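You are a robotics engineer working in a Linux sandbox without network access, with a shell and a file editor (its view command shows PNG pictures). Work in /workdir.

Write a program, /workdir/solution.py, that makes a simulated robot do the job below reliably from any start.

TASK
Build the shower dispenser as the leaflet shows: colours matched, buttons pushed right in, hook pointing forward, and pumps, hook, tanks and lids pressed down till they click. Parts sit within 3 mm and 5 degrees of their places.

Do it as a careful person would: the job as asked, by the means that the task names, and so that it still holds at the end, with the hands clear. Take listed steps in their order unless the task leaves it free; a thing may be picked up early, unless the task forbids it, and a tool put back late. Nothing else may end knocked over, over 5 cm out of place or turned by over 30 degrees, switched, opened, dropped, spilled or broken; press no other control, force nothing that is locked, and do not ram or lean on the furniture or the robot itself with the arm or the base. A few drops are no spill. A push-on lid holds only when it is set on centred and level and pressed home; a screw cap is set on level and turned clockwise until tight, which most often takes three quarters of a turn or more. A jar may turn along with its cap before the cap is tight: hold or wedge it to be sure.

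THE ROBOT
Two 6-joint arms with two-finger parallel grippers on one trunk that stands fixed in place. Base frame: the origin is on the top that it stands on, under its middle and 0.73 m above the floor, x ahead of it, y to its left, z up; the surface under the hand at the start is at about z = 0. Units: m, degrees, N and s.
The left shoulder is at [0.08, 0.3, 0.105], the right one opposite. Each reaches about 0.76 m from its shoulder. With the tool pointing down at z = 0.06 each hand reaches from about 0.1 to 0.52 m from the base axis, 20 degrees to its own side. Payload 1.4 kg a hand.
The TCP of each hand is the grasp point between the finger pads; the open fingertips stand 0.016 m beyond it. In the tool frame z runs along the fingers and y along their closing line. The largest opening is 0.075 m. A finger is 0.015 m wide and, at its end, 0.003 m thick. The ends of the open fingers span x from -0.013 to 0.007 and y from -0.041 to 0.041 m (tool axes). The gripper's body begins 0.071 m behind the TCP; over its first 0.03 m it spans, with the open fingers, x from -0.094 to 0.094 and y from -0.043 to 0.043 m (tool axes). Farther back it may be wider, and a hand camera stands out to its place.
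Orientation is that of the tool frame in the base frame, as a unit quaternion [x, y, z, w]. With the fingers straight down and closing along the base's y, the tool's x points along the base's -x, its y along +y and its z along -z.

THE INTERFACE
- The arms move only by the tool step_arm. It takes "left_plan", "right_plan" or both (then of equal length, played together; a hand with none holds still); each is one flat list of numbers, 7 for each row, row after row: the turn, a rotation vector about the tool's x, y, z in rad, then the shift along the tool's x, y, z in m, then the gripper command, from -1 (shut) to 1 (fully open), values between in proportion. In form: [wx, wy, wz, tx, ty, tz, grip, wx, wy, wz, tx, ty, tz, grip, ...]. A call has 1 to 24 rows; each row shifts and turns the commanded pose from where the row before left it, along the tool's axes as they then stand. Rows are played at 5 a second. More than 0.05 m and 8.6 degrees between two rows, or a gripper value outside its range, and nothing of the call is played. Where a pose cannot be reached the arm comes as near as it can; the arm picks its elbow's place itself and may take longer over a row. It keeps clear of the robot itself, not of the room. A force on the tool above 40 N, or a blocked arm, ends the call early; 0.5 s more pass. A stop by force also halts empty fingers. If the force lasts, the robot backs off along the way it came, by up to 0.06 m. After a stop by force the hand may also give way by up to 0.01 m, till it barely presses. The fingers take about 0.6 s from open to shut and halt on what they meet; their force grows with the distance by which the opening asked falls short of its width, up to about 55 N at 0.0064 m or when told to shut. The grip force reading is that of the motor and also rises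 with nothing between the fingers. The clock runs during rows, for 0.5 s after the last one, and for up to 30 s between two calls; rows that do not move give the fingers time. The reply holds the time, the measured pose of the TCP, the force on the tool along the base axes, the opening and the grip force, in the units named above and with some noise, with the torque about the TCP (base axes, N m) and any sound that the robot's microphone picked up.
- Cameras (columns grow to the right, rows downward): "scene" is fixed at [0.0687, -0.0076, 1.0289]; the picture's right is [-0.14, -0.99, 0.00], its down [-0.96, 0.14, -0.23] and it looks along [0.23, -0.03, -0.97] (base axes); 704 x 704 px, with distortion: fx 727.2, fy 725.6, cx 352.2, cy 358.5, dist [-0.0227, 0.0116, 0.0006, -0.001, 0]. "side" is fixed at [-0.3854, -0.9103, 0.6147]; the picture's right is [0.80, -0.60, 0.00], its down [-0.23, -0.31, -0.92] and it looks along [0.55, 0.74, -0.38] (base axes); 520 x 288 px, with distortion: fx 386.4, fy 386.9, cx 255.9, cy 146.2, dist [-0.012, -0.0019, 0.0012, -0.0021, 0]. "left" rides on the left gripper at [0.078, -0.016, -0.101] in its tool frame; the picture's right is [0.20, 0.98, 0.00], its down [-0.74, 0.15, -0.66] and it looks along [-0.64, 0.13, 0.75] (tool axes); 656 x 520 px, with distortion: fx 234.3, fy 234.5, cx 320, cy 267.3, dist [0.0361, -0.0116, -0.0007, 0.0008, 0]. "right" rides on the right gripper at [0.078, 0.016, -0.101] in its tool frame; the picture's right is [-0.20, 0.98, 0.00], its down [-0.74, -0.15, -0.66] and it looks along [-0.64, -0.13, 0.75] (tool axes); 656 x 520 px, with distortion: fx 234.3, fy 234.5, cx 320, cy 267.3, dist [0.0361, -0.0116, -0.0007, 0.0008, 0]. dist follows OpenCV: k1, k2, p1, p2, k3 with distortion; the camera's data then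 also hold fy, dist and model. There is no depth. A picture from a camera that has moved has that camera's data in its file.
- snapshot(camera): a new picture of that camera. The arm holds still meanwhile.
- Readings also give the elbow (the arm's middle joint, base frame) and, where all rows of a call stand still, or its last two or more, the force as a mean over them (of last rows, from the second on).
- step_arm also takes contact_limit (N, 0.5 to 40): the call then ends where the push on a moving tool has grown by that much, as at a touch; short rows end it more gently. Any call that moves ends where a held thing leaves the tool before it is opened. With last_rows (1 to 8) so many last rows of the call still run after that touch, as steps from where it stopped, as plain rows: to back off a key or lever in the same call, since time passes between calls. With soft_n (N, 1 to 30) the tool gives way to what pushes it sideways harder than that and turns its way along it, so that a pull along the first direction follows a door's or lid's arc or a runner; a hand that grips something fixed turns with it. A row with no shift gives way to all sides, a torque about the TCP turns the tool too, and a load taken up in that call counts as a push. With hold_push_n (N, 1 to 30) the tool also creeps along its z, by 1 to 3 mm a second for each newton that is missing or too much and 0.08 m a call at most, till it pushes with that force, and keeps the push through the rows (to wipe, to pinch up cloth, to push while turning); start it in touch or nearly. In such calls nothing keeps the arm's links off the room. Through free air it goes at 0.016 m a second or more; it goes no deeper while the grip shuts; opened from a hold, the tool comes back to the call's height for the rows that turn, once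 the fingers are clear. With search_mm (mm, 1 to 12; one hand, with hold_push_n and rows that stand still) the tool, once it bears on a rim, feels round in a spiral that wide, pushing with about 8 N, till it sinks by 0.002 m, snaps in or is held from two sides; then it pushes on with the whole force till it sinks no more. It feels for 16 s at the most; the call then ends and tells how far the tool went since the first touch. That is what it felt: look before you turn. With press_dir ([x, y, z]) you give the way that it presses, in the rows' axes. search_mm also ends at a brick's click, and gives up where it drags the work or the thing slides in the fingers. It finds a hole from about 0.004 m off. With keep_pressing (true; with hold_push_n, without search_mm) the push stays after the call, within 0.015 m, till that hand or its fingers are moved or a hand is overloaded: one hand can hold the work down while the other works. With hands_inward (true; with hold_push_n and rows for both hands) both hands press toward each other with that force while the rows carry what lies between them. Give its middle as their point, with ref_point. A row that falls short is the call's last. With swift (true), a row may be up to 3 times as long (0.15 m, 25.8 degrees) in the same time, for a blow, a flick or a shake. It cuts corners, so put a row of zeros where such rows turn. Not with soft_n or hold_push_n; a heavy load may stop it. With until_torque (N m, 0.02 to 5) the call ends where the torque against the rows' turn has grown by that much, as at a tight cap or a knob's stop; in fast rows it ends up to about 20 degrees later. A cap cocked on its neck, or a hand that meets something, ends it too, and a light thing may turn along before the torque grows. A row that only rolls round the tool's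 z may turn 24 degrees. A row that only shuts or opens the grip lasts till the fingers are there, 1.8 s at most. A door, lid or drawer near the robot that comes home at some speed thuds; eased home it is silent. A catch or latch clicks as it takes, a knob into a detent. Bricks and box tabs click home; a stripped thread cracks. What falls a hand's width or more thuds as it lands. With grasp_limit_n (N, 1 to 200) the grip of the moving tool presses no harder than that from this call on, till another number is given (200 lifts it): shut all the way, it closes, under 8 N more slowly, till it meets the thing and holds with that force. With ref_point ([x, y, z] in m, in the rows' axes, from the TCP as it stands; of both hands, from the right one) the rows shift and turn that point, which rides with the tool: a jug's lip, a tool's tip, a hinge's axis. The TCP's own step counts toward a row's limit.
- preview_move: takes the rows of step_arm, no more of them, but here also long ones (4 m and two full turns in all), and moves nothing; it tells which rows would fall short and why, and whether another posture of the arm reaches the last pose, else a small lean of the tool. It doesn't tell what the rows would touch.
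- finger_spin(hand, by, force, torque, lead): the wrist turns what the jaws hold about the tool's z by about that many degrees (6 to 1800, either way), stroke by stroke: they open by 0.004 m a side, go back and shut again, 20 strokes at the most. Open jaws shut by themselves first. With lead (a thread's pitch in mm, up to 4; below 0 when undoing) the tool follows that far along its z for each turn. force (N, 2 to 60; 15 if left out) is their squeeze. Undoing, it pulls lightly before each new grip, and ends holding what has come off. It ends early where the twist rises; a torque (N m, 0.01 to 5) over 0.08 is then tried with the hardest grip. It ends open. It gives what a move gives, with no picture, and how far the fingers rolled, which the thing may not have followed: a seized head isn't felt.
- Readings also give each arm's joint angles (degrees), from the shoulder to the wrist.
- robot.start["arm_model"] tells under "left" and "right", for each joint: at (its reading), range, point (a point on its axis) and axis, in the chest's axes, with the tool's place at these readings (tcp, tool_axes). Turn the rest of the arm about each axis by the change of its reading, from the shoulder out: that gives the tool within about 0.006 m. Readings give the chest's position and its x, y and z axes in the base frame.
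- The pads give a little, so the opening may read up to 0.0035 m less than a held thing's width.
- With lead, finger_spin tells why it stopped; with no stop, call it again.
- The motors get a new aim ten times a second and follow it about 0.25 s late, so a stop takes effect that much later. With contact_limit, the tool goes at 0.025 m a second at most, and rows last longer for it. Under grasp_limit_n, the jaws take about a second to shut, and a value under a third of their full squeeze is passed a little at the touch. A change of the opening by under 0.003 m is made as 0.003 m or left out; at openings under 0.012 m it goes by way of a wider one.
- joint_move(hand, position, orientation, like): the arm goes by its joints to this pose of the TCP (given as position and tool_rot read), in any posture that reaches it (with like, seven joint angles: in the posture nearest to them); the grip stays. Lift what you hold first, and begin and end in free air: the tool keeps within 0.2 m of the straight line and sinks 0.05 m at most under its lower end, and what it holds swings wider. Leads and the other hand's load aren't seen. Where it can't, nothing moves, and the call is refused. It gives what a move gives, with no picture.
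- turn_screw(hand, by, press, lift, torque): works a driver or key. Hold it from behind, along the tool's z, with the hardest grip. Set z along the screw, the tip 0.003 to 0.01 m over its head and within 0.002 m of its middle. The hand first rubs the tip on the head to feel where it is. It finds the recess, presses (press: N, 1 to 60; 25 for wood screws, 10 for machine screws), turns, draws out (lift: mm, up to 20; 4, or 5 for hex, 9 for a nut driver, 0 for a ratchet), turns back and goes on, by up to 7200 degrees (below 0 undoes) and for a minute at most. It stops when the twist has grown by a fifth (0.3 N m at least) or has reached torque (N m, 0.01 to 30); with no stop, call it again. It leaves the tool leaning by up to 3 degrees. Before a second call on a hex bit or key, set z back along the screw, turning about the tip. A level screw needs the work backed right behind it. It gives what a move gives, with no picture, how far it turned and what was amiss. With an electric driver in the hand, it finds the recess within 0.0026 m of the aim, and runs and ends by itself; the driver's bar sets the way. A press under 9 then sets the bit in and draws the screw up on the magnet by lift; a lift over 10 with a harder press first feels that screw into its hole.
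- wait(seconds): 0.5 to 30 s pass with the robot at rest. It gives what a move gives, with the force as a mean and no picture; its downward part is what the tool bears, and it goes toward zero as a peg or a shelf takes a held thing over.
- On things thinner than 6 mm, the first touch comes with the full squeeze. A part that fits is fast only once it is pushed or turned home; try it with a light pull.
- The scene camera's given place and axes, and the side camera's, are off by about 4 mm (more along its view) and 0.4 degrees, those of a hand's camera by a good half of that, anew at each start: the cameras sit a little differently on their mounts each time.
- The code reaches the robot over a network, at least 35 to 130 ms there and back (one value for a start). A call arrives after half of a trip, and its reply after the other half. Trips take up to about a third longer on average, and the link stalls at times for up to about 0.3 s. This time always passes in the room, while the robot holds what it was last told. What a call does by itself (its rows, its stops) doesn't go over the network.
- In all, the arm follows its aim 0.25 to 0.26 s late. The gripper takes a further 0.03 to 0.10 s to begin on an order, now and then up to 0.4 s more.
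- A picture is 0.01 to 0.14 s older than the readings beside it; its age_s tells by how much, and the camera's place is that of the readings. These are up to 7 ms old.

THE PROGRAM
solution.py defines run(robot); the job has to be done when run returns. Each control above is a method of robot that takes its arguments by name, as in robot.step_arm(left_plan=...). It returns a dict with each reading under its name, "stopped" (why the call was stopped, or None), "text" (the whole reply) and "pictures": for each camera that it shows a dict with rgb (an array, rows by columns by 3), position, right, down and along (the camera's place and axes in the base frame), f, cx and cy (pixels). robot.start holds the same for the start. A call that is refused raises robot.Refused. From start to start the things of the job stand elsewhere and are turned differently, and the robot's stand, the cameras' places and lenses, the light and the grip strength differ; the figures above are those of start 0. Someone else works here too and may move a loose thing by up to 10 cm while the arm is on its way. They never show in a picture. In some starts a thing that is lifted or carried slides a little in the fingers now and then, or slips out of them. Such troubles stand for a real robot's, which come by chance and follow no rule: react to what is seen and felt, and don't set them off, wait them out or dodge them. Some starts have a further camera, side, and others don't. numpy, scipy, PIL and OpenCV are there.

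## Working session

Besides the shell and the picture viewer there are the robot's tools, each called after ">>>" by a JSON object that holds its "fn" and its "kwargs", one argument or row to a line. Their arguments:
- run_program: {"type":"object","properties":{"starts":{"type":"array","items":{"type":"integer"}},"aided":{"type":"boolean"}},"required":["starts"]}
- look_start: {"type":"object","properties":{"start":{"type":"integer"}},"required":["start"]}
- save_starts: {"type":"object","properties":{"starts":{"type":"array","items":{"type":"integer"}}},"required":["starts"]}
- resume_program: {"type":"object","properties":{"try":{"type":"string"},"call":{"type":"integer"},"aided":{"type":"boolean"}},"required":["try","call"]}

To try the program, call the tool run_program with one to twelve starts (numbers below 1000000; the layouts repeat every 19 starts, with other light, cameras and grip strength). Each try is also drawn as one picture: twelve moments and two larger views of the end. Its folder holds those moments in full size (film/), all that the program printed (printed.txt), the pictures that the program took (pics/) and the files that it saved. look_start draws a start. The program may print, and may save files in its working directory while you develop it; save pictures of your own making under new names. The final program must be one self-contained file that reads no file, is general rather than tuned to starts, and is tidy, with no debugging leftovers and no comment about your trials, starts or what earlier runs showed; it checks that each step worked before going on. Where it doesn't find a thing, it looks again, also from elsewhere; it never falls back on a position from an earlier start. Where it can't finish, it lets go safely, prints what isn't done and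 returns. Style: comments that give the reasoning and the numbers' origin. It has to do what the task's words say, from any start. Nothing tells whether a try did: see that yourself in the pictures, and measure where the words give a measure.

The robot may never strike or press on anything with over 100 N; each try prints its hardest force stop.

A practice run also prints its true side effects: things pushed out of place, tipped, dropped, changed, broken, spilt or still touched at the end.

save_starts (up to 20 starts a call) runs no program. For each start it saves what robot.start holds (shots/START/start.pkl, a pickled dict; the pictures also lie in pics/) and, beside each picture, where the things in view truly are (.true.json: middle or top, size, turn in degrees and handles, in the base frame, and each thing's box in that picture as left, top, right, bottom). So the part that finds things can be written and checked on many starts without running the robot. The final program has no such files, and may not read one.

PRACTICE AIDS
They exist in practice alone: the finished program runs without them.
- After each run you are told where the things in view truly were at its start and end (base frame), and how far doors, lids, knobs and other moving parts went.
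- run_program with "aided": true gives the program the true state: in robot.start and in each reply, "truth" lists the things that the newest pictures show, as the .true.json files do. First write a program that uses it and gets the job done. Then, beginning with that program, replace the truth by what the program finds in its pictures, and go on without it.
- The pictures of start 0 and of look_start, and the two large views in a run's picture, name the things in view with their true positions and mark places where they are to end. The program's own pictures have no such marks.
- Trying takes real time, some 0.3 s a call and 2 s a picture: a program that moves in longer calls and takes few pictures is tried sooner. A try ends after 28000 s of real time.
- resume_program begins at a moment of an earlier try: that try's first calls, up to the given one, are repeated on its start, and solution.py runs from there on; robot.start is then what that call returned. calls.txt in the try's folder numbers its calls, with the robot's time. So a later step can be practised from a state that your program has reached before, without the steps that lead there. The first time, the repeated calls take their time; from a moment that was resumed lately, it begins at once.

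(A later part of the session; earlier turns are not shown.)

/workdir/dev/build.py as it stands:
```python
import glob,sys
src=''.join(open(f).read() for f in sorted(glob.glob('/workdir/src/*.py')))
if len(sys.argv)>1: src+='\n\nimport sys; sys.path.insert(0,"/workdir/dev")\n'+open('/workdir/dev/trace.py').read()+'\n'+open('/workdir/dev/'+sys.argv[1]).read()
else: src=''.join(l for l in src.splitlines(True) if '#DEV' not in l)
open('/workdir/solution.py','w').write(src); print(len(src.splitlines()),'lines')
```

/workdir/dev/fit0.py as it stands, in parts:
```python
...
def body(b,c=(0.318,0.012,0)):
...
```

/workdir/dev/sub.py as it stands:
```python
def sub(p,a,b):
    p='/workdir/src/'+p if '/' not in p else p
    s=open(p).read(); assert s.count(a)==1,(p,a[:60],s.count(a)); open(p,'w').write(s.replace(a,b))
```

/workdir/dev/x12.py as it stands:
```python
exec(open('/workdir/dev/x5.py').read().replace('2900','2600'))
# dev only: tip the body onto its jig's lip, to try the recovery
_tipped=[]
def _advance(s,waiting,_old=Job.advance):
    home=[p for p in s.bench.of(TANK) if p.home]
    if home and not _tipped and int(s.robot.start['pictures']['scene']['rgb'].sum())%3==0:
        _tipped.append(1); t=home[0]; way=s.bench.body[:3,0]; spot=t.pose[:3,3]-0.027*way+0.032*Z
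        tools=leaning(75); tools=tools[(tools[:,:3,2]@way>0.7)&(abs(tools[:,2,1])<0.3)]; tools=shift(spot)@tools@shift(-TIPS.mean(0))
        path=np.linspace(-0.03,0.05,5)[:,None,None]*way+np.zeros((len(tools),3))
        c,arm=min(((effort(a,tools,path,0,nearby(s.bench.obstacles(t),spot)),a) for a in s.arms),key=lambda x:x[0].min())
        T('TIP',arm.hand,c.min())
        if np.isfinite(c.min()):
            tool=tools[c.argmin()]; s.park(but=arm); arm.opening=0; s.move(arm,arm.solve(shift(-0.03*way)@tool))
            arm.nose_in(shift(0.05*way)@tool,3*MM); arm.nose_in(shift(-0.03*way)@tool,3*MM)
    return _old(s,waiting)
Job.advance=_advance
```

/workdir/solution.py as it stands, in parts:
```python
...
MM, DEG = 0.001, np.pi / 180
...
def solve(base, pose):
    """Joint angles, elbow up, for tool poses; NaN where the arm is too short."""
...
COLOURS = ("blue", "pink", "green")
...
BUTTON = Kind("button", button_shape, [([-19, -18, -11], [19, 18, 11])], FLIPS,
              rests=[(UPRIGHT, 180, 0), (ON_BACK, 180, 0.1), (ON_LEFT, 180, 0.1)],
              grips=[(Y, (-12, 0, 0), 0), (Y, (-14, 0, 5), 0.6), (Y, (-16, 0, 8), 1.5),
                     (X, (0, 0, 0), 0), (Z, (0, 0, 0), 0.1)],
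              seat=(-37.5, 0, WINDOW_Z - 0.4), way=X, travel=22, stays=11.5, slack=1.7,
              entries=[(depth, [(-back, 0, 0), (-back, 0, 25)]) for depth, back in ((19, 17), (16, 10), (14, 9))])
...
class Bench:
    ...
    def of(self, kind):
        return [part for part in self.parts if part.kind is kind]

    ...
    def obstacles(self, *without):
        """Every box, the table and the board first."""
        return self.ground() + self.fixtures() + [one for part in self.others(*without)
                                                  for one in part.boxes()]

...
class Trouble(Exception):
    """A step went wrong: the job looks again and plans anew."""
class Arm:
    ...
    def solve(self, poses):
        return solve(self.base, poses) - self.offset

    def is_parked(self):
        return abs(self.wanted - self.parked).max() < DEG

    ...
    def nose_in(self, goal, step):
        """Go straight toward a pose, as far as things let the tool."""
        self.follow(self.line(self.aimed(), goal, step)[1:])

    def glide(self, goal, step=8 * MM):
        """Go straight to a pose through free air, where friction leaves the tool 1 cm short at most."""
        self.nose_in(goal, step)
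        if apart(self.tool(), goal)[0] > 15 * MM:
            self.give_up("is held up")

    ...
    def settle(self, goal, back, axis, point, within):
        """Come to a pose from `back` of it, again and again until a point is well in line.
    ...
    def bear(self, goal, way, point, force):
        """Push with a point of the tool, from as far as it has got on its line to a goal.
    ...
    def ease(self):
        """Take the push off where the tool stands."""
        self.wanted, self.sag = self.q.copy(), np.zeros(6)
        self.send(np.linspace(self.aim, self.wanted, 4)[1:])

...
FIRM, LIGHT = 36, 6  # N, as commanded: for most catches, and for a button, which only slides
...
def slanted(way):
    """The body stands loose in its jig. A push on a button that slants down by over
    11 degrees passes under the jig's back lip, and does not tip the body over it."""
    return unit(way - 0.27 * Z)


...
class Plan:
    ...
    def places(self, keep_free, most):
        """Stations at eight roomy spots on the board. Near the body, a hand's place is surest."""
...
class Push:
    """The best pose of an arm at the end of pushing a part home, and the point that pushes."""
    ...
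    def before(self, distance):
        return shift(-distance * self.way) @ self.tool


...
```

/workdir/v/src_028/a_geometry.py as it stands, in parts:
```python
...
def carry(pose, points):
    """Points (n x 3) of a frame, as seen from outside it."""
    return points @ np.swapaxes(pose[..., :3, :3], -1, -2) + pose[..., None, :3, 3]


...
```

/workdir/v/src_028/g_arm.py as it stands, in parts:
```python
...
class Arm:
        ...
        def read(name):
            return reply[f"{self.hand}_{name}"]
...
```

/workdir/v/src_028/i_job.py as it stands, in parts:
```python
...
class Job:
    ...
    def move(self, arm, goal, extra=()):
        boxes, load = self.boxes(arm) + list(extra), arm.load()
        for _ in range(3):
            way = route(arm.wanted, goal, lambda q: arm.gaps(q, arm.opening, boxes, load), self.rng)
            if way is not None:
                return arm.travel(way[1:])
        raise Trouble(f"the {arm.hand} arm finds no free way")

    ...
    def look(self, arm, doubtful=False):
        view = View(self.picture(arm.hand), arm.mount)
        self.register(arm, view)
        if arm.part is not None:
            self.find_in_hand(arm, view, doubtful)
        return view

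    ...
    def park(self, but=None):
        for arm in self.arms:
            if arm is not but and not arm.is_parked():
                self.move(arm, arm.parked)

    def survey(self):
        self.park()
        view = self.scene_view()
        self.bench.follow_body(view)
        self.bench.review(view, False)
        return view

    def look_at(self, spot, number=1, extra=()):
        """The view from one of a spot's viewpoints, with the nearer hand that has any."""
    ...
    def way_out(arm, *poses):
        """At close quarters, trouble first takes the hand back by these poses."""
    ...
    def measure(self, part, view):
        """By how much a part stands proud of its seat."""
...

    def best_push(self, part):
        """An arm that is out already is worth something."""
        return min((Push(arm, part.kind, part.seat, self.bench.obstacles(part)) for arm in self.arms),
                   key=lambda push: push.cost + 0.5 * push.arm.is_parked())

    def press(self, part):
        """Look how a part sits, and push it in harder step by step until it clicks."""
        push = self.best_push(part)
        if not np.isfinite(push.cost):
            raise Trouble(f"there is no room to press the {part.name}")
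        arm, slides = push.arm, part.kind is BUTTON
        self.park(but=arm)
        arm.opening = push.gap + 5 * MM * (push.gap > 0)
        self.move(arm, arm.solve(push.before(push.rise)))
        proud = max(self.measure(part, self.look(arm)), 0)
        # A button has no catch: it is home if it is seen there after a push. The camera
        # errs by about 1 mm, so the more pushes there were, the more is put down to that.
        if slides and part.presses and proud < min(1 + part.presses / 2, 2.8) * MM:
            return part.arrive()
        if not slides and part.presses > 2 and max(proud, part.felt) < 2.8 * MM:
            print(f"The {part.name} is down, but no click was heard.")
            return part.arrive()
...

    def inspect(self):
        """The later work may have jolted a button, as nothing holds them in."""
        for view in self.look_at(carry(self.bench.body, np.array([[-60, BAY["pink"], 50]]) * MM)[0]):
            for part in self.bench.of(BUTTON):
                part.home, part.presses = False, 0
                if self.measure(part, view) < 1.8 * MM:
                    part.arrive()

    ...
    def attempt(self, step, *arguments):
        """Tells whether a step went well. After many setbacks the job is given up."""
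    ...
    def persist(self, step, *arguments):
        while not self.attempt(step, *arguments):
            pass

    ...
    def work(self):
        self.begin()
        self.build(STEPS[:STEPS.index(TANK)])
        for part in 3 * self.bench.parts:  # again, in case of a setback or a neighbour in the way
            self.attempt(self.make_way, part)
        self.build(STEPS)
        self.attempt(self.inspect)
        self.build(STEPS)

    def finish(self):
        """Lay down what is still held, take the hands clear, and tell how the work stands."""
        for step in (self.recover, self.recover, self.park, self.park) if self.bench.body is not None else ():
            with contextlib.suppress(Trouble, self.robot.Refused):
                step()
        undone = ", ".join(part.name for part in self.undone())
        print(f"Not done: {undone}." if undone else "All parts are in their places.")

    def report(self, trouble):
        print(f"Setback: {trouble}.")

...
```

View /workdir/v/a.png

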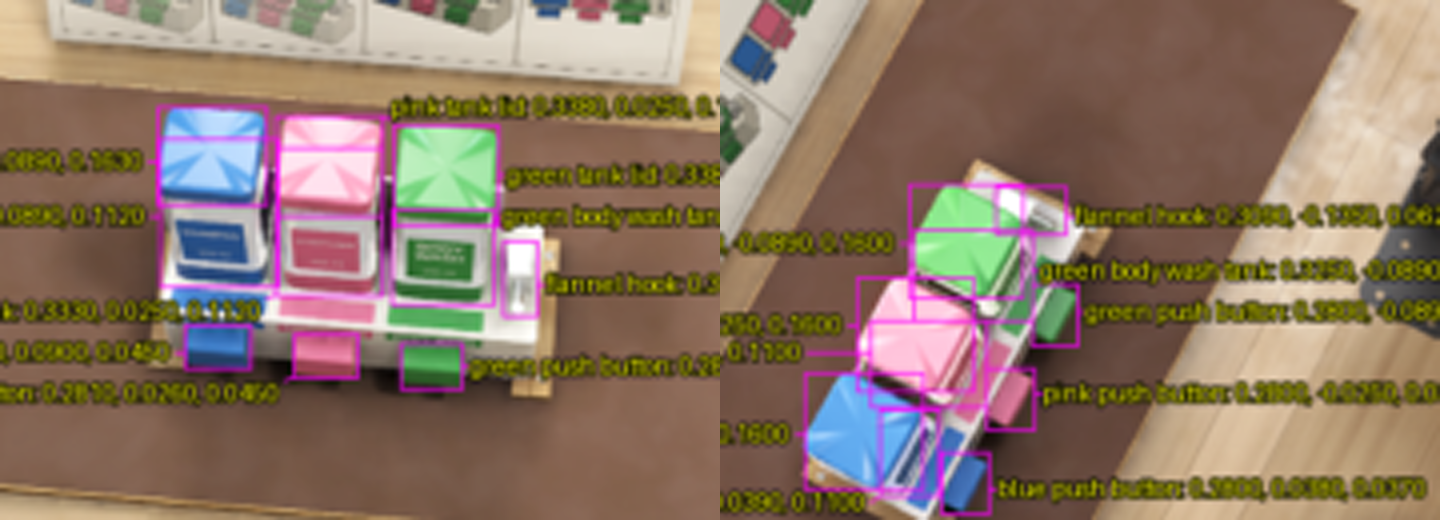

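```bash
cd /workdir/dev; grep -n "BODY" trace.py | cut -c1-260; grep -n "def wrap" -A14 trace.py | cut -c1-200; python3 - <<'EOF'
from sub import sub
sub('i_job.py','''    def best_push(self, part):
        """An arm that is out already is worth something."""
        return min((Push(arm, part.kind, part.seat, self.bench.obstacles(part)) for arm in self.arms),
                   key=lambda push: push.cost + 0.5 * push.arm.is_parked())

    def press(self, part):
        """Look how a part sits, and push it in harder step by step until it clicks."""
        push = self.best_push(part)
        if not np.isfinite(push.cost):
            raise Trouble(f"there is no room to press the {part.name}")
        arm, slides = push.arm, part.kind is BUTTON
        self.park(but=arm)
        arm.opening = push.gap + 5 * MM * (push.gap > 0)
        self.move(arm, arm.solve(push.before(push.rise)))
        proud = max(self.measure(part, self.look(arm)), 0)
''','''    def best_push(self, part):
        """An arm that is out already is worth something."""
        return min((Push(arm, part.kind, part.seat, self.bench.obstacles(part)) for arm in self.arms),
                   key=lambda push: push.cost + 0.5 * push.arm.is_parked())

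    def come_to_push(self, part):
        """Bring a hand before a part in its seat. Returns the push, and how proud the part stands."""
        push = self.best_push(part)
        if not np.isfinite(push.cost):
            raise Trouble(f"there is no room to press the {part.name}")
        arm = push.arm
        self.park(but=arm)
        arm.opening = push.gap + 5 * MM * (push.gap > 0)
        self.move(arm, arm.solve(push.before(push.rise)))
        return push, max(self.measure(part, self.look(arm)), 0)

    def press(self, part):
        """Look how a part sits, and push it in harder step by step until it clicks."""
        push, proud = self.come_to_push(part)
        arm, slides = push.arm, part.kind is BUTTON
''')
sub('i_job.py','''    def inspect(self):
''','''    def right_body(self):
        """Work from the front can leave the body's front up on its jig's lip. Pushes on a button slide it off."""
        for share in (1, 1.5, 2):
            self.survey()
            if self.bench.body[2, 0] > -2 * DEG:  # on the lip it leans back by 6 degrees
                return
            push, proud = self.come_to_push(self.bench.of(BUTTON)[COLOURS.index("pink")])
            arm = push.arm
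            with self.way_out(arm, push.before(push.rise)):
                arm.settle(push.before(proud + 5 * MM), -15 * MM * push.way, push.way, push.point, 1.2 * MM)
                arm.nose_in(push.tool, 3 * MM)
                for _ in range(4):  # each takes it 2 to 4 mm on, and it may overlap the lip by 8
                    arm.bear(push.tool, push.way, push.point, share * LIGHT * slanted(push.way))
                arm.ease()
                arm.glide(push.before(push.rise), 6 * MM)
        self.survey()

    def inspect(self):
''')
sub('i_job.py','''        self.attempt(self.inspect)
''','''        self.persist(self.right_body)
        self.attempt(self.inspect)
''')
sub('i_job.py','''        print(f"Not done: {undone}." if undone else "All parts are in their places.")
''','''        print(f"Not done: {undone}." if undone else "All parts are in their places.")
        if self.bench.body is not self.bench.board:
            print("The body is not down in its jig.")
''')
EOF
sed -i 's/%3==0/%3!=1/' x12.py; python3 build.py x12.py; python3 lint.py; tail -5 ../solution.py
```

```text
78:wrap(Bench,'follow_body',after=lambda r,c,t,s,v:(s.body is not s.board or s.debug[1].score>s.debug[0].score+0.04) and T('  BODY',s.body is not s.board,'%.2f %.2f'%(s.debug[0].score,s.debug[1].score),rel(s.debug[1].pose@shift(0.012*Z))))
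10:def wrap(cls,name,before=None,after=None):
11-    f=getattr(cls,name)
12-    @functools.wraps(f)
13-    def g(*a,**k):
14-        c=before(*a,**k) if before else None; t=time.process_time()
15-        r=f(*a,**k)
16-        if after: after(r,c,time.process_time()-t,*a,**k)
17-        return r
18-    setattr(cls,name,g)
19-_loc=[]
20-wrap(Bench,'locate',after=lambda r,c,t,*a:_loc.append(r))
21-wrap(Job,'register',before=lambda s,arm,v:(_loc.clear(),arm.tool())[1],after=lambda r,c,t,s,arm,v:T('  reg',arm.hand,r,'%.2f/%d x%d'%(_loc[-1].score,_loc[-1].count,len(_loc)),sixs(untwist(inverse(c
22-def true_of(p,P):
23-    """the true entry nearest to pose P, with its centre in the program's frame"""
24-    R=_tr[1]
2473 lines
unused local middle in lambda
unused local half in rounded
unused local radius in rounded
unused local z in rounded
unused local angle in rounded
unused local looks in search
unused local grow in placed
unused local back in placed
unused local pose in sightings
unused local sigma in doubt
unused local points in sweep
unused local k in hand_balls
unused local radius in hand_balls
unused local back in hand_balls
unused local kind in of
unused local without in others
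unused local taken in seats
unused local self in costs
unused local arm in boxes
unused local self in hover
unused local self in report
unused attr debug
long lines 0 of 2375
        if np.isfinite(c.min()):
            tool=tools[c.argmin()]; s.park(but=arm); arm.opening=0; s.move(arm,arm.solve(shift(-0.03*way)@tool))
            arm.nose_in(shift(0.05*way)@tool,3*MM); arm.nose_in(shift(-0.03*way)@tool,3*MM)
    return _old(s,waiting)
Job.advance=_advance
```

```bash
cd /workdir/dev; python3 - <<'EOF'
from sub import sub
s=open('../src/i_job.py').read()
a=s.index('    def right_body(self):'); b=s.index('        for view in self.look_at(carry(self.bench.body, np.array([[-60')
s=s[:a]+'''    def right_body(self, force):
        """Slide the body's front off its jig's lip, by pushes on the middle button."""
        push, proud = self.come_to_push(self.bench.of(BUTTON)[COLOURS.index("pink")])
        arm = push.arm
        with self.way_out(arm, push.before(push.rise)):
            arm.settle(push.before(proud + 5 * MM), -15 * MM * push.way, push.way, push.point, 1.2 * MM)
            arm.nose_in(push.tool, 3 * MM)
            for _ in range(4):  # each takes it 2 to 4 mm on, and the lip is 10 mm wide
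                arm.bear(push.tool, push.way, push.point, force * slanted(push.way))
            arm.ease()
            arm.glide(push.before(push.rise), 6 * MM)

    def inspect(self):
        """The work may have jolted the body or a button, as nothing holds them in."""
        self.survey()
        for force in LIGHT * np.array([1, 1.5, 2]):
            if self.bench.body[2, 0] < -2 * DEG:  # with its front up on the lip it leans back by 6 degrees
                self.attempt(self.right_body, force)
                self.survey()
'''+s[b:]
s=s.replace("        self.persist(self.right_body)\n","")
open('../src/i_job.py','w').write(s)
EOF
python3 build.py x12.py; cd ..; diff v/src_028/i_job.py src/i_job.py
```

```text
2472 lines
419,420c419,420
<     def press(self, part):
<         """Look how a part sits, and push it in harder step by step until it clicks."""
---
>     def come_to_push(self, part):
>         """Bring a hand before a part in its seat. Returns the push, and how proud the part stands."""
424c424
<         arm, slides = push.arm, part.kind is BUTTON
---
>         arm = push.arm
428c428,433
<         proud = max(self.measure(part, self.look(arm)), 0)
---
>         return push, max(self.measure(part, self.look(arm)), 0)
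> 
>     def press(self, part):
>         """Look how a part sits, and push it in harder step by step until it clicks."""
>         push, proud = self.come_to_push(part)
>         arm, slides = push.arm, part.kind is BUTTON
470a476,487
>     def right_body(self, force):
>         """Slide the body's front off its jig's lip, by pushes on the middle button."""
>         push, proud = self.come_to_push(self.bench.of(BUTTON)[COLOURS.index("pink")])
>         arm = push.arm
>         with self.way_out(arm, push.before(push.rise)):
>             arm.settle(push.before(proud + 5 * MM), -15 * MM * push.way, push.way, push.point, 1.2 * MM)
>             arm.nose_in(push.tool, 3 * MM)
>             for _ in range(4):  # each takes it 2 to 4 mm on, and the lip is 10 mm wide
>                 arm.bear(push.tool, push.way, push.point, force * slanted(push.way))
>             arm.ease()
>             arm.glide(push.before(push.rise), 6 * MM)
> 
472c489,494
<         """The later work may have jolted a button, as nothing holds them in."""
---
>         """The work may have jolted the body or a button, as nothing holds them in."""
>         self.survey()
>         for force in LIGHT * np.array([1, 1.5, 2]):
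>             if self.bench.body[2, 0] < -2 * DEG:  # with its front up on the lip it leans back by 6 degrees
>                 self.attempt(self.right_body, force)
>                 self.survey()
614a637,638
>         if self.bench.body is not self.bench.board:
>             print("The body is not down in its jig.")
```

>>> {"fn": "run_program", "kwargs": {
  "starts": [1112,1113,1114,1115,1116,1117,1118,1119,1120,1121,1122,1123],
  "aided": true
}}

```text
start 1112: the program ran to its end; ended at 1330 s after 583 calls; force stops 0; side effects: none; picture: runs/029_start1112/film.png
truly, at the start (base frame, m): blue push button middle [0.198, -0.425, 0.023], turned 169.0 degrees; pink push button middle [0.237, 0.105, 0.023], turned -90.0 degrees; green push button middle [0.224, 0.166, 0.023], turned -161.0 degrees; pump unit middle [0.293, 0.158, 0.024], turned 110.0 degrees; blue shampoo tank middle [0.431, -0.262, 0.039], turned -57.0 degrees; blue tank lid middle [0.322, 0.23, 0.021], turned -90.0 degrees; pump unit middle [0.424, -0.125, 0.024], turned 118.0 degrees; pink conditioner tank middle [0.426, 0.151, 0.039], turned 2.0 degrees; pink tank lid middle [0.445, -0.407, 0.021], turned 92.0 degrees; pump unit middle [0.353, -0.338, 0.024], turned -155.0 degrees; green body wash tank middle [0.413, 0.069, 0.039], turned 64.0 degrees; green tank lid middle [0.316, -0.439, 0.02], turned -115.0 degrees; flannel hook middle [0.256, -0.341, 0.02], turned -102.0 degrees; small yellow t-shirt middle [0.407, 0.429, 0.028], its own corners (two of the hem, then the upper outer ends) [[0.344, 0.447, 0.002], [0.373, 0.36, 0.002], [0.403, 0.333, 0.001], [0.363, 0.511, 0.001]], the middle of its top edge [0.507, 0.408, 0.002], 20% lying open; dispenser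 body middle [0.318, -0.088, 0.057], turned -90.0 degrees; brown work board middle [0.322, -0.075, 0.01], turned -90.0 degrees
truly, at the end (base frame, m): blue push button middle [0.28, -0.011, 0.037], turned -90.0 degrees; pink push button middle [0.28, -0.074, 0.037], turned -90.0 degrees; green push button middle [0.28, -0.138, 0.037], turned 90.0 degrees; pump unit middle [0.325, -0.139, 0.055], turned 141.0 degrees; blue shampoo tank middle [0.325, -0.011, 0.11], turned 90.0 degrees; blue tank lid middle [0.325, -0.011, 0.16], turned 179.0 degrees; pump unit middle [0.325, -0.075, 0.055], turned -179.0 degrees; pink conditioner tank middle [0.325, -0.075, 0.11], turned 179.0 degrees; pink tank lid middle [0.325, -0.075, 0.16], turned 180.0 degrees; pump unit middle [0.325, -0.011, 0.055], turned -175.0 degrees; green body wash tank middle [0.325, -0.139, 0.11], turned 90.0 degrees; green tank lid middle [0.325, -0.139, 0.16], turned 90.0 degrees; flannel hook middle [0.309, -0.185, 0.062], turned -91.0 degrees
All parts are in their places.

start 1113: the program ran to its end; ended at 1753 s after 729 calls; force stops 0; side effects: none; picture: runs/029_start1113/film.png
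truly, at the start (base frame, m): blue push button middle [0.164, -0.175, 0.023], turned -57.0 degrees; pink push button middle [0.157, 0.204, 0.023], turned 168.0 degrees; green push button middle [0.146, 0.36, 0.023], turned 170.0 degrees; pump unit middle [0.332, 0.011, 0.024], turned -76.0 degrees; blue shampoo tank middle [0.332, -0.11, 0.039], turned 9.0 degrees; blue tank lid middle [0.272, 0.38, 0.021], turned -90.0 degrees; pump unit middle [0.452, 0.314, 0.012], turned 19.0 degrees; pink conditioner tank middle [0.357, 0.322, 0.039], turned 141.0 degrees; pink tank lid middle [0.332, -0.279, 0.021], turned -6.0 degrees; pump unit middle [0.478, -0.211, 0.012], turned 54.0 degrees; green body wash tank middle [0.366, 0.216, 0.039], turned -96.0 degrees; green tank lid middle [0.272, -0.2, 0.021], turned -90.0 degrees; flannel hook middle [0.184, -0.115, 0.036], turned -90.0 degrees; dispenser leaflet middle [0.542, 0.061, 0.133], turned -92.0 degrees; dispenser body middle [0.268, 0.062, 0.057], turned -90.0 degrees; brown work board middle [0.272, 0.075, 0.01], turned -90.0 degrees
truly, at the end (base frame, m): blue push button middle [0.231, 0.139, 0.037], turned 90.0 degrees; pink push button middle [0.231, 0.075, 0.037], turned 90.0 degrees; green push button middle [0.231, 0.012, 0.037], turned -90.0 degrees; pump unit middle [0.276, 0.075, 0.055], turned 29.0 degrees; blue shampoo tank middle [0.276, 0.139, 0.11], turned 90.0 degrees; blue tank lid middle [0.276, 0.139, 0.16], turned -89.0 degrees; pump unit middle [0.276, 0.139, 0.055], turned -171.0 degrees; pink conditioner tank middle [0.276, 0.075, 0.11], turned -180.0 degrees; pink tank lid middle [0.276, 0.075, 0.16], turned -89.0 degrees; pump unit middle [0.276, 0.011, 0.055], turned -165.0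 degrees; green body wash tank middle [0.276, 0.011, 0.11], turned -90.0 degrees; green tank lid middle [0.276, 0.011, 0.16], turned -91.0 degrees; flannel hook middle [0.26, -0.035, 0.062], turned -90.0 degrees; small yellow t-shirt middle [0.357, 0.579, 0.028], its own corners (two of the hem, then the upper outer ends) [[0.294, 0.597, 0.002], [0.323, 0.51, 0.002], [0.353, 0.483, 0.001], [0.313, 0.661, 0.001]], the middle of its top edge [0.457, 0.558, 0.002], 21% lying open
All parts are in their places.

start 1114: the program ran to its end; ended at 1865 s after 800 calls; force stops 1, the hardest at 40 N; side effects: none; picture: runs/029_start1114/film.png
truly, at the start (base frame, m): blue push button middle [0.288, -0.363, 0.023], turned -170.0 degrees; pink push button middle [0.271, 0.116, 0.023], turned -60.0 degrees; green push button middle [0.195, 0.258, 0.023], turned -41.0 degrees; pump unit middle [0.418, -0.132, 0.024], turned -134.0 degrees; blue shampoo tank middle [0.337, -0.199, 0.039], turned 164.0 degrees; blue tank lid middle [0.322, 0.28, 0.021], turned -90.0 degrees; pump unit middle [0.362, 0.147, 0.024], turned 107.0 degrees; pink conditioner tank middle [0.431, 0.287, 0.039], turned -104.0 degrees; pink tank lid middle [0.412, -0.325, 0.021], turned -90.0 degrees; pump unit middle [0.42, -0.381, 0.024], turned -128.0 degrees; green body wash tank middle [0.432, 0.123, 0.039], turned 40.0 degrees; green tank lid middle [0.322, -0.3, 0.021], turned -90.0 degrees; flannel hook middle [0.227, -0.28, 0.02], turned 149.0 degrees; small yellow t-shirt middle [0.407, 0.479, 0.028], its own corners (two of the hem, then the upper outer ends) [[0.344, 0.497, 0.002], [0.373, 0.41, 0.002], [0.403, 0.383, 0.001], [0.363, 0.561, 0.001]], the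 middle of its top edge [0.507, 0.458, 0.002], 20% lying open; dispenser body middle [0.318, -0.038, 0.057], turned -90.0 degrees; brown work board middle [0.322, -0.025, 0.01], turned -90.0 degrees
truly, at the end (base frame, m): blue push button middle [0.281, 0.038, 0.037], turned 90.0 degrees; pink push button middle [0.281, -0.026, 0.037], turned -90.0 degrees; green push button middle [0.281, -0.089, 0.037], turned -90.0 degrees; pump unit middle [0.326, -0.026, 0.055], turned -153.0 degrees; blue shampoo tank middle [0.326, 0.038, 0.11], turned 89.0 degrees; blue tank lid middle [0.326, 0.038, 0.16], turned -91.0 degrees; pump unit middle [0.326, -0.09, 0.055], turned 159.0 degrees; pink conditioner tank middle [0.326, -0.026, 0.11], turned 90.0 degrees; pink tank lid middle [0.326, -0.026, 0.16], turned -90.0 degrees; pump unit middle [0.326, 0.038, 0.055], turned 169.0 degrees; green body wash tank middle [0.326, -0.09, 0.11], turned -90.0 degrees; green tank lid middle [0.326, -0.09, 0.16], turned -90.0 degrees; flannel hook middle [0.31, -0.136, 0.062], turned -90.0 degrees
Setback: the left arm was stopped (stopped in row 4 (left hand): the force on the tool passed its limit at 40 N (the readings are from after the stop); the commanded pose is now the measured one).
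All parts are in their places.

start 1115: the program ran to its end; ended at 1765 s after 749 calls; force stops 0; side effects: none; picture: runs/029_start1115/film.png
truly, at the start (base frame, m): blue push button middle [0.248, -0.262, 0.023], turned -100.0 degrees; pink push button middle [0.26, 0.244, 0.023], turned 77.0 degrees; green push button middle [0.2, 0.3, 0.023], turned -159.0 degrees; pump unit middle [0.54, 0.398, 0.012], turned 32.0 degrees; blue shampoo tank middle [0.4, -0.204, 0.039], turned 82.0 degrees; blue tank lid middle [0.303, 0.334, 0.021], turned -19.0 degrees; pump unit middle [0.412, 0.251, 0.024], turned 176.0 degrees; pink conditioner tank middle [0.412, 0.305, 0.06], turned -90.0 degrees; pink tank lid middle [0.419, -0.32, 0.021], turned -93.0 degrees; pump unit middle [0.434, -0.114, 0.024], turned 144.0 degrees; green body wash tank middle [0.406, 0.178, 0.039], turned 157.0 degrees; green tank lid middle [0.326, -0.321, 0.021], turned 63.0 degrees; flannel hook middle [0.234, -0.165, 0.036], turned -90.0 degrees; small yellow t-shirt middle [0.407, 0.529, 0.028], its own corners (two of the hem, then the upper outer ends) [[0.344, 0.547, 0.002], [0.373, 0.46, 0.002], [0.403, 0.433, 0.001], [0.363, 0.611, 0.001]], the middle of its top edge [0.507, 0.508, 0.002], 20% lying open; brown work board middle [0.322, 0.025, 0.01], turned -90.0 degrees; dispenser body middle [0.317, 0.012, 0.057], turned -90.0 degrees
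truly, at the end (base frame, m): blue push button middle [0.281, 0.089, 0.037], turned 90.0 degrees; pink push button middle [0.281, 0.025, 0.037], turned 90.0 degrees; green push button middle [0.281, -0.039, 0.037], turned 90.0 degrees; pump unit middle [0.326, 0.025, 0.055], turned 106.0 degrees; blue shampoo tank middle [0.326, 0.089, 0.11], turned 92.0 degrees; blue tank lid middle [0.326, 0.089, 0.16], turned -177.0 degrees; pump unit middle [0.326, 0.089, 0.055], turned -11.0 degrees; pink conditioner tank middle [0.326, 0.025, 0.11], turned -91.0 degrees; pink tank lid middle [0.326, 0.025, 0.16], turned 0.0 degrees; pump unit middle [0.326, -0.039, 0.055], turned -171.0 degrees; green body wash tank middle [0.326, -0.039, 0.11], turned -90.0 degrees; green tank lid middle [0.326, -0.039, 0.16], turned 90.0 degrees; flannel hook middle [0.31, -0.085, 0.062], turned -92.0 degrees
All parts are in their places.

start 1116: the program ran to its end; ended at 2104 s after 894 calls; force stops 0; side effects: none; picture: runs/029_start1116/film.png
truly, at the start (base frame, m): blue push button middle [0.175, -0.229, 0.023], turned 20.0 degrees; pink push button middle [0.221, 0.249, 0.023], turned -119.0 degrees; green push button middle [0.156, 0.361, 0.023], turned 118.0 degrees; pump unit middle [0.407, -0.008, 0.024], turned 140.0 degrees; blue shampoo tank middle [0.305, -0.093, 0.039], turned 4.0 degrees; blue tank lid middle [0.272, 0.38, 0.021], turned -90.0 degrees; pump unit middle [0.342, 0.116, 0.024], turned 150.0 degrees; pink conditioner tank middle [0.392, 0.397, 0.039], turned -14.0 degrees; pink tank lid middle [0.378, -0.29, 0.02], turned -57.0 degrees; pump unit middle [0.095, 0.038, 0.012], turned 166.0 degrees; green body wash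 tank middle [0.39, 0.242, 0.039], turned -1.0 degrees; green tank lid middle [0.278, -0.233, 0.021], turned 83.0 degrees; flannel hook middle [0.178, -0.09, 0.02], turned 141.0 degrees; dispenser leaflet middle [0.542, 0.075, 0.133], turned -90.0 degrees; brown work board middle [0.272, 0.075, 0.01], turned -90.0 degrees; dispenser body middle [0.268, 0.062, 0.057], turned -90.0 degrees
truly, at the end (base frame, m): blue push button middle [0.231, 0.139, 0.037], turned 90.0 degrees; pink push button middle [0.231, 0.075, 0.037], turned -90.0 degrees; green push button middle [0.231, 0.011, 0.037], turned -90.0 degrees; pump unit middle [0.276, 0.075, 0.055], turned -173.0 degrees; blue shampoo tank middle [0.276, 0.139, 0.11], turned 91.0 degrees; blue tank lid middle [0.276, 0.139, 0.16], turned -179.0 degrees; pump unit middle [0.276, 0.011, 0.055], turned -152.0 degrees; pink conditioner tank middle [0.276, 0.075, 0.11], turned 180.0 degrees; pink tank lid middle [0.276, 0.075, 0.16], turned 0.0 degrees; pump unit middle [0.276, 0.139, 0.055], turned 45.0 degrees; green body wash tank middle [0.276, 0.011, 0.11], turned -90.0 degrees; green tank lid middle [0.276, 0.011, 0.16], turned 0.0 degrees; flannel hook middle [0.26, -0.035, 0.062], turned -90.0 degrees; small yellow t-shirt middle [0.357, 0.579, 0.028], its own corners (two of the hem, then the upper outer ends) [[0.294, 0.597, 0.002], [0.323, 0.51, 0.002], [0.353, 0.483, 0.001], [0.313, 0.661, 0.001]], the middle of its top edge [0.457, 0.558, 0.002], 20% lying open
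Setback: the green button does not go into its seat.
All parts are in their places.

start 1117: the program ran to its end; ended at 1552 s after 676 calls; force stops 0; side effects: none; picture: runs/029_start1117/film.png
truly, at the start (base frame, m): blue push button middle [0.238, -0.326, 0.023], turned -46.0 degrees; pink push button middle [0.22, 0.22, 0.023], turned 1.0 degrees; green push button middle [0.224, 0.291, 0.023], turned 43.0 degrees; pump unit middle [0.32, 0.176, 0.024], turned 90.0 degrees; blue shampoo tank middle [0.441, -0.185, 0.039], turned 2.0 degrees; blue tank lid middle [0.328, 0.32, 0.021], turned 56.0 degrees; pump unit middle [0.501, 0.327, 0.012], turned -63.0 degrees; pink conditioner tank middle [0.412, 0.305, 0.06], turned -90.0 degrees; pink tank lid middle [0.424, -0.342, 0.019], turned -115.0 degrees; pump unit middle [0.37, -0.136, 0.024], turned -102.0 degrees; green body wash tank middle [0.401, 0.194, 0.039], turned -174.0 degrees; green tank lid middle [0.319, -0.32, 0.021], turned -82.0 degrees; flannel hook middle [0.296, -0.216, 0.02], turned 178.0 degrees; small yellow t-shirt middle [0.407, 0.529, 0.028], its own corners (two of the hem, then the upper outer ends) [[0.344, 0.547, 0.002], [0.373, 0.46, 0.002], [0.403, 0.433, 0.001], [0.363, 0.611, 0.001]], the middle of its top edge [0.507, 0.508, 0.002], 20% lying open; brown work board middle [0.322, 0.025, 0.01], turned -90.0 degrees; dispenser body middle [0.317, 0.012, 0.057], turned -90.0 degrees
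truly, at the end (base frame, m): blue push button middle [0.281, 0.089, 0.037], turned -90.0 degrees; pink push button middle [0.281, 0.025, 0.037], turned -90.0 degrees; green push button middle [0.281, -0.038, 0.037], turned -90.0 degrees; pump unit middle [0.326, -0.039, 0.055], turned -149.0 degrees; blue shampoo tank middle [0.326, 0.089, 0.11], turned 88.0 degrees; blue tank lid middle [0.326, 0.089, 0.16], turned -91.0 degrees; pump unit middle [0.326, 0.089, 0.055], turned 177.0 degrees; pink conditioner tank middle [0.326, 0.025, 0.11], turned 180.0 degrees; pink tank lid middle [0.326, 0.025, 0.16], turned 0.0 degrees; pump unit middle [0.326, 0.025, 0.055], turned 168.0 degrees; green body wash tank middle [0.326, -0.039, 0.11], turned -90.0 degrees; green tank lid middle [0.326, -0.039, 0.16], turned 0.0 degrees; flannel hook middle [0.31, -0.085, 0.062], turned -90.0 degrees
All parts are in their places.

start 1118: the program ran to its end; ended at 2630 s after 948 calls; force stops 0; side effects: none; picture: runs/029_start1118/film.png
truly, at the start (base frame, m): blue push button middle [0.187, -0.495, 0.023], turned 79.0 degrees; pink push button middle [0.251, -0.036, 0.023], turned -161.0 degrees; green push button middle [0.237, 0.085, 0.023], turned -90.0 degrees; pump unit middle [0.404, -0.242, 0.024], turned 64.0 degrees; blue shampoo tank middle [0.45, -0.429, 0.039], turned 1.0 degrees; blue tank lid middle [0.295, 0.146, 0.021], turned 174.0 degrees; pump unit middle [0.409, -0.176, 0.024], turned 106.0 degrees; pink conditioner tank middle [0.356, 0.051, 0.039], turned -73.0 degrees; pink tank lid middle [0.436, -0.503, 0.021], turned -81.0 degrees; pump unit middle [0.324, -0.509, 0.024], turned 154.0 degrees; green body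 wash tank middle [0.445, -0.057, 0.04], turned -157.0 degrees; green tank lid middle [0.322, -0.45, 0.021], turned -90.0 degrees; flannel hook middle [0.256, -0.385, 0.02], turned -147.0 degrees; small yellow t-shirt middle [0.407, 0.329, 0.028], its own corners (two of the hem, then the upper outer ends) [[0.344, 0.347, 0.002], [0.373, 0.26, 0.002], [0.403, 0.233, 0.001], [0.363, 0.411, 0.001]], the middle of its top edge [0.507, 0.308, 0.002], 20% lying open; dispenser body middle [0.318, -0.188, 0.057], turned -90.0 degrees; brown work board middle [0.322, -0.175, 0.01], turned -90.0 degrees
truly, at the end (base frame, m): blue push button middle [0.486, -0.268, 0.034], turned -22.0 degrees; pink push button middle [0.425, -0.249, 0.04], turned 159.0 degrees; green push button middle [0.366, -0.225, 0.044], turned 157.0 degrees; pump unit middle [0.41, -0.293, 0.059], turned 46.0 degrees; blue shampoo tank middle [0.475, -0.315, 0.109], turned -22.0 degrees; blue tank lid middle [0.295, 0.146, 0.02], turned 174.0 degrees; pump unit middle [0.35, -0.271, 0.064], turned 17.0 degrees; pink conditioner tank middle [0.414, -0.293, 0.113], turned 70.0 degrees; pink tank lid middle [0.436, -0.503, 0.02], turned -81.0 degrees; pump unit middle [0.47, -0.315, 0.054], turned 38.0 degrees; green body wash tank middle [0.355, -0.271, 0.118], turned -19.0 degrees; green tank lid middle [0.322, -0.45, 0.021], turned -90.0 degrees; flannel hook middle [0.312, -0.24, 0.074], turned 160.0 degrees
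Setback: the blue tank is not in its seat.
Setback: the blue tank is not to be found.
Setback: the blue tank is not in its seat.
Setback: the blue tank is not to be found.
Setback: the blue tank is not to be found.
Setback: the blue tank is not in its seat.
Setback: the blue tank is not to be found.
Setback: the blue tank is not to be found.
Setback: the blue tank is not to be found.
Setback: the blue tank is not to be found.
Setback: the blue tank is not to be found.
Setback: the blue tank is not to be found.
Setback: the blue tank is not to be found.
Setback: the blue tank is not to be found.
Setback: the blue tank is not to be found.
failed <run_path>.Cap
Not done: blue tank, blue lid, pink lid, green lid.

start 1119: the program ran to its end; ended at 2446 s after 1145 calls; force stops 0; side effects: none; picture: runs/029_start1119/film.png
truly, at the start (base frame, m): blue push button middle [0.226, -0.283, 0.023], turned -72.0 degrees; pink push button middle [0.237, 0.205, 0.023], turned -90.0 degrees; green push button middle [0.204, 0.301, 0.023], turned 19.0 degrees; pump unit middle [0.432, 0.121, 0.024], turned -31.0 degrees; blue shampoo tank middle [0.377, -0.165, 0.039], turned 81.0 degrees; blue tank lid middle [0.356, 0.353, 0.021], turned 18.0 degrees; pump unit middle [0.293, 0.193, 0.024], turned 159.0 degrees; pink conditioner tank middle [0.441, 0.307, 0.039], turned 19.0 degrees; pink tank lid middle [0.431, -0.303, 0.021], turned -150.0 degrees; pump unit middle [0.452, -0.141, 0.024], turned -14.0 degrees; green body wash tank middle [0.441, 0.191, 0.039], turned -12.0 degrees; green tank lid middle [0.342, -0.275, 0.021], turned -147.0 degrees; flannel hook middle [0.234, -0.165, 0.036], turned -90.0 degrees; small yellow t-shirt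 middle [0.407, 0.529, 0.028], its own corners (two of the hem, then the upper outer ends) [[0.344, 0.547, 0.002], [0.373, 0.46, 0.002], [0.403, 0.433, 0.001], [0.363, 0.611, 0.001]], the middle of its top edge [0.507, 0.508, 0.002], 20% lying open; brown work board middle [0.322, 0.025, 0.01], turned -90.0 degrees; dispenser body middle [0.318, 0.012, 0.057], turned -90.0 degrees
truly, at the end (base frame, m): blue push button middle [0.28, 0.088, 0.037], turned 90.0 degrees; pink push button middle [0.28, 0.024, 0.037], turned -90.0 degrees; green push button middle [0.28, -0.039, 0.037], turned -90.0 degrees; pump unit middle [0.325, 0.025, 0.055], turned 175.0 degrees; blue shampoo tank middle [0.325, 0.089, 0.11], turned 90.0 degrees; blue tank lid middle [0.325, 0.089, 0.16], turned 0.0 degrees; pump unit middle [0.325, -0.039, 0.055], turned -173.0 degrees; pink conditioner tank middle [0.325, 0.025, 0.11], turned -180.0 degrees; pink tank lid middle [0.325, 0.025, 0.16], turned -90.0 degrees; pump unit middle [0.325, 0.089, 0.055], turned -141.0 degrees; green body wash tank middle [0.325, -0.039, 0.11], turned -90.0 degrees; green tank lid middle [0.325, -0.039, 0.16], turned 180.0 degrees; flannel hook middle [0.309, -0.086, 0.062], turned -90.0 degrees
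Setback: the right arm was stopped (out of reach).
Setback: the right arm was stopped (out of reach).
Setback: the right arm was stopped (out of reach).
All parts are in their places.

start 1120: the program ran to its end; ended at 1714 s after 729 calls; force stops 0; side effects: none; picture: runs/029_start1120/film.png
truly, at the start (base frame, m): blue push button middle [0.147, -0.228, 0.023], turned 138.0 degrees; pink push button middle [0.206, 0.229, 0.023], turned 164.0 degrees; green push button middle [0.15, 0.329, 0.023], turned -23.0 degrees; pump unit middle [0.434, 0.247, 0.012], turned 0.0 degrees; blue shampoo tank middle [0.355, -0.114, 0.039], turned 136.0 degrees; blue tank lid middle [0.272, 0.38, 0.021], turned -90.0 degrees; pump unit middle [0.34, 0.149, 0.024], turned -162.0 degrees; pink conditioner tank middle [0.355, 0.318, 0.039], turned -22.0 degrees; pink tank lid middle [0.393, -0.239, 0.021], turned 128.0 degrees; pump unit middle [0.427, -0.171, 0.017], turned -26.0 degrees; green body wash tank middle [0.323, 0.224, 0.039], turned -36.0 degrees; green tank lid middle [0.263, -0.272, 0.021], turned -92.0 degrees; flannel hook middle [0.228, -0.125, 0.02], turned -122.0 degrees; dispenser leaflet middle [0.542, 0.075, 0.133], turned -90.0 degrees; dispenser body middle [0.268, 0.062, 0.057], turned -90.0 degrees; brown work board middle [0.272, 0.075, 0.01], turned -90.0 degrees
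truly, at the end (base frame, m): blue push button middle [0.231, 0.139, 0.037], turned -90.0 degrees; pink push button middle [0.231, 0.075, 0.037], turned 90.0 degrees; green push button middle [0.231, 0.011, 0.037], turned 90.0 degrees; pump unit middle [0.276, 0.01, 0.055], turned -84.0 degrees; blue shampoo tank middle [0.276, 0.138, 0.11], turned 91.0 degrees; blue tank lid middle [0.276, 0.138, 0.16], turned 91.0 degrees; pump unit middle [0.276, 0.074, 0.055], turned 167.0 degrees; pink conditioner tank middle [0.276, 0.074, 0.11], turned -180.0 degrees; pink tank lid middle [0.276, 0.074, 0.16], turned -179.0 degrees; pump unit middle [0.276, 0.138, 0.055], turned -179.0 degrees; green body wash tank middle [0.276, 0.01, 0.11], turned -90.0 degrees; green tank lid middle [0.276, 0.01, 0.16], turned -90.0 degrees; flannel hook middle [0.26, -0.036, 0.062], turned -90.0 degrees; small yellow t-shirt middle [0.357, 0.579, 0.028], its own corners (two of the hem, then the upper outer ends) [[0.294, 0.597, 0.002], [0.323, 0.51, 0.002], [0.353, 0.483, 0.001], [0.313, 0.661, 0.001]], the middle of its top edge [0.457, 0.558, 0.002], 20% lying open
Setback: the pink button has shifted in the fingers.
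Setback: the right arm was stopped (stopped in row 9 (right hand): the held thing left the tool; the commanded pose is now the measured one).
Setback: the left arm is held up.
Setback: the left arm is held up.
Setback: the left arm is held up.
All parts are in their places.

start 1121: the program ran to its end; ended at 2623 s after 872 calls; force stops 0; side effects: none; picture: runs/029_start1121/film.png
truly, at the start (base frame, m): blue push button middle [0.257, -0.278, 0.023], turned 70.0 degrees; pink push button middle [0.255, 0.2, 0.023], turned 135.0 degrees; green push button middle [0.196, 0.261, 0.023], turned 82.0 degrees; pump unit middle [0.488, 0.269, 0.012], turned 53.0 degrees; blue shampoo tank middle [0.366, -0.174, 0.039], turned 85.0 degrees; blue tank lid middle [0.31, 0.34, 0.021], turned -80.0 degrees; pump unit middle [0.336, 0.217, 0.024], turned 64.0 degrees; pink conditioner tank middle [0.412, 0.305, 0.06], turned -90.0 degrees; pink tank lid middle [0.448, -0.261, 0.021], turned -148.0 degrees; pump unit middle [0.356, -0.303, 0.024], turned 158.0 degrees; green body wash tank middle [0.408, 0.168, 0.039], turned 168.0 degrees; green tank lid middle [0.322, -0.25, 0.021], turned -90.0 degrees; flannel hook middle [0.242, -0.149, 0.02], turned -110.0 degrees; small yellow t-shirt middle [0.407, 0.529, 0.028], its own corners (two of the hem, then the upper outer ends) [[0.344, 0.547, 0.002], [0.373, 0.46, 0.002], [0.403, 0.433, 0.001], [0.363, 0.611, 0.001]], the middle of its top edge [0.507, 0.508, 0.002], 20% lying open; brown work board middle [0.322, 0.025, 0.01], turned -90.0 degrees; dispenser body middle [0.318, 0.012, 0.057], turned -90.0 degrees
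truly, at the end (base frame, m): blue push button middle [0.28, 0.089, 0.037], turned -90.0 degrees; pink push button middle [0.28, 0.025, 0.037], turned 90.0 degrees; green push button middle [0.28, -0.039, 0.037], turned 90.0 degrees; pump unit middle [0.325, 0.025, 0.055], turned 173.0 degrees; blue shampoo tank middle [0.366, -0.174, 0.039], turned 83.0 degrees; blue tank lid middle [0.31, 0.34, 0.021], turned -80.0 degrees; pump unit middle [0.325, -0.039, 0.055], turned -172.0 degrees; pink conditioner tank middle [0.412, 0.305, 0.06], turned -90.0 degrees; pink tank lid middle [0.448, -0.261, 0.021], turned -148.0 degrees; pump unit middle [0.325, 0.089, 0.055], turned 163.0 degrees; green body wash tank middle [0.408, 0.168, 0.039], turned 167.0 degrees; green tank lid middle [0.322, -0.25, 0.021], turned -90.0 degrees; flannel hook middle [0.304, -0.085, 0.067], turned -90.0 degrees
Setback: the hook is not felt in its seat.
Setback: the hook is not to be found.
Setback: the hook is not to be found.
Setback: the hook is not to be found.
Setback: the hook is not to be found.
Setback: there is no way to take the hook.
Setback: the hook is not to be found.
Setback: the hook is not to be found.
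Setback: the hook is not to be found.
Setback: the hook is not where it seemed to be.
Setback: the hook is not to be found.
Setback: the hook is not to be found.
Setback: there is no way to take the hook.
failed <run_path>.Cap
Not done: hook, blue tank, pink tank, green tank, blue lid, pink lid, green lid.

start 1122: the program ran to its end; ended at 1582 s after 691 calls; force stops 0; side effects: none; picture: runs/029_start1122/film.png
truly, at the start (base frame, m): blue push button middle [0.226, -0.324, 0.023], turned -95.0 degrees; pink push button middle [0.218, 0.113, 0.023], turned -90.0 degrees; green push button middle [0.252, 0.262, 0.023], turned -32.0 degrees; pump unit middle [0.415, -0.134, 0.024], turned -130.0 degrees; blue shampoo tank middle [0.42, -0.199, 0.039], turned -2.0 degrees; blue tank lid middle [0.322, 0.28, 0.021], turned -90.0 degrees; pump unit middle [0.406, -0.08, 0.024], turned -160.0 degrees; pink conditioner tank middle [0.455, 0.279, 0.039], turned -35.0 degrees; pink tank lid middle [0.352, -0.407, 0.016], turned -162.0 degrees; pump unit middle [0.488, -0.26, 0.012], turned 54.0 degrees; green body wash tank middle [0.393, 0.173, 0.039], turned 174.0 degrees; green tank lid middle [0.308, -0.319, 0.021], turned 180.0 degrees; flannel hook middle [0.277, -0.196, 0.02], turned -80.0 degrees; small yellow t-shirt middle [0.407, 0.479, 0.028], its own corners (two of the hem, then the upper outer ends) [[0.344, 0.497, 0.002], [0.373, 0.41, 0.002], [0.403, 0.383, 0.001], [0.363, 0.561, 0.001]], the middle of its top edge [0.507, 0.458, 0.002], 20% lying open; dispenser body middle [0.318, -0.038, 0.057], turned -90.0 degrees; brown work board middle [0.322, -0.025, 0.01], turned -90.0 degrees
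truly, at the end (base frame, m): blue push button middle [0.281, 0.039, 0.037], turned 90.0 degrees; pink push button middle [0.281, -0.025, 0.037], turned -90.0 degrees; green push button middle [0.281, -0.089, 0.037], turned -90.0 degrees; blue shampoo tank middle [0.326, 0.039, 0.11], turned 90.0 degrees; blue tank lid middle [0.326, 0.039, 0.16], turned 90.0 degrees; pump unit middle [0.326, 0.039, 0.055], turned -141.0 degrees; pink conditioner tank middle [0.326, -0.025, 0.11], turned -90.0 degrees; pink tank lid middle [0.326, -0.025, 0.16], turned -91.0 degrees; pump unit middle [0.326, -0.025, 0.055], turned 43.0 degrees; green body wash tank middle [0.326, -0.089, 0.11], turned -90.0 degrees; green tank lid middle [0.326, -0.089, 0.16], turned -89.0 degrees; flannel hook middle [0.31, -0.136, 0.062], turned -90.0 degrees
All parts are in their places.

start 1123: the program ran to its end; ended at 1797 s after 793 calls; force stops 0; side effects: none; picture: runs/029_start1123/film.png
truly, at the start (base frame, m): blue push button middle [0.274, -0.345, 0.019], turned 6.0 degrees; pink push button middle [0.234, 0.187, 0.023], turned -90.0 degrees; green push button middle [0.237, 0.285, 0.023], turned -90.0 degrees; pump unit middle [0.293, 0.221, 0.024], turned -171.0 degrees; blue shampoo tank middle [0.432, -0.167, 0.039], turned -2.0 degrees; blue tank lid middle [0.322, 0.33, 0.021], turned -90.0 degrees; pump unit middle [0.333, 0.265, 0.024], turned -88.0 degrees; pink conditioner tank middle [0.448, 0.263, 0.039], turned -11.0 degrees; pink tank lid middle [0.412, -0.275, 0.021], turned -90.0 degrees; pump unit middle [0.426, -0.351, 0.017], turned -142.0 degrees; green body wash tank middle [0.412, 0.158, 0.039], turned -44.0 degrees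; green tank lid middle [0.325, -0.235, 0.021], turned 149.0 degrees; flannel hook middle [0.254, -0.186, 0.02], turned -158.0 degrees; small yellow t-shirt middle [0.407, 0.529, 0.028], its own corners (two of the hem, then the upper outer ends) [[0.344, 0.547, 0.002], [0.373, 0.46, 0.002], [0.403, 0.433, 0.001], [0.363, 0.611, 0.001]], the middle of its top edge [0.507, 0.508, 0.002], 20% lying open; brown work board middle [0.322, 0.025, 0.01], turned -90.0 degrees; dispenser body middle [0.318, 0.012, 0.057], turned -90.0 degrees
truly, at the end (base frame, m): blue push button middle [0.281, 0.089, 0.037], turned 90.0 degrees; pink push button middle [0.281, 0.026, 0.037], turned -90.0 degrees; green push button middle [0.281, -0.038, 0.037], turned -90.0 degrees; pump unit middle [0.326, 0.025, 0.055], turned -169.0 degrees; blue shampoo tank middle [0.326, 0.089, 0.11], turned 88.0 degrees; blue tank lid middle [0.326, 0.089, 0.16], turned -93.0 degrees; pump unit middle [0.326, -0.039, 0.055], turned -179.0 degrees; pink conditioner tank middle [0.326, 0.025, 0.11], turned -90.0 degrees; pink tank lid middle [0.326, 0.025, 0.16], turned 0.0 degrees; pump unit middle [0.326, 0.089, 0.055], turned -180.0 degrees; green body wash tank middle [0.326, -0.039, 0.11], turned -91.0 degrees; green tank lid middle [0.326, -0.039, 0.16], turned 179.0 degrees; flannel hook middle [0.31, -0.085, 0.062], turned -90.0 degrees
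Setback: the hook does not go into its seat.
All parts are in their places.
```

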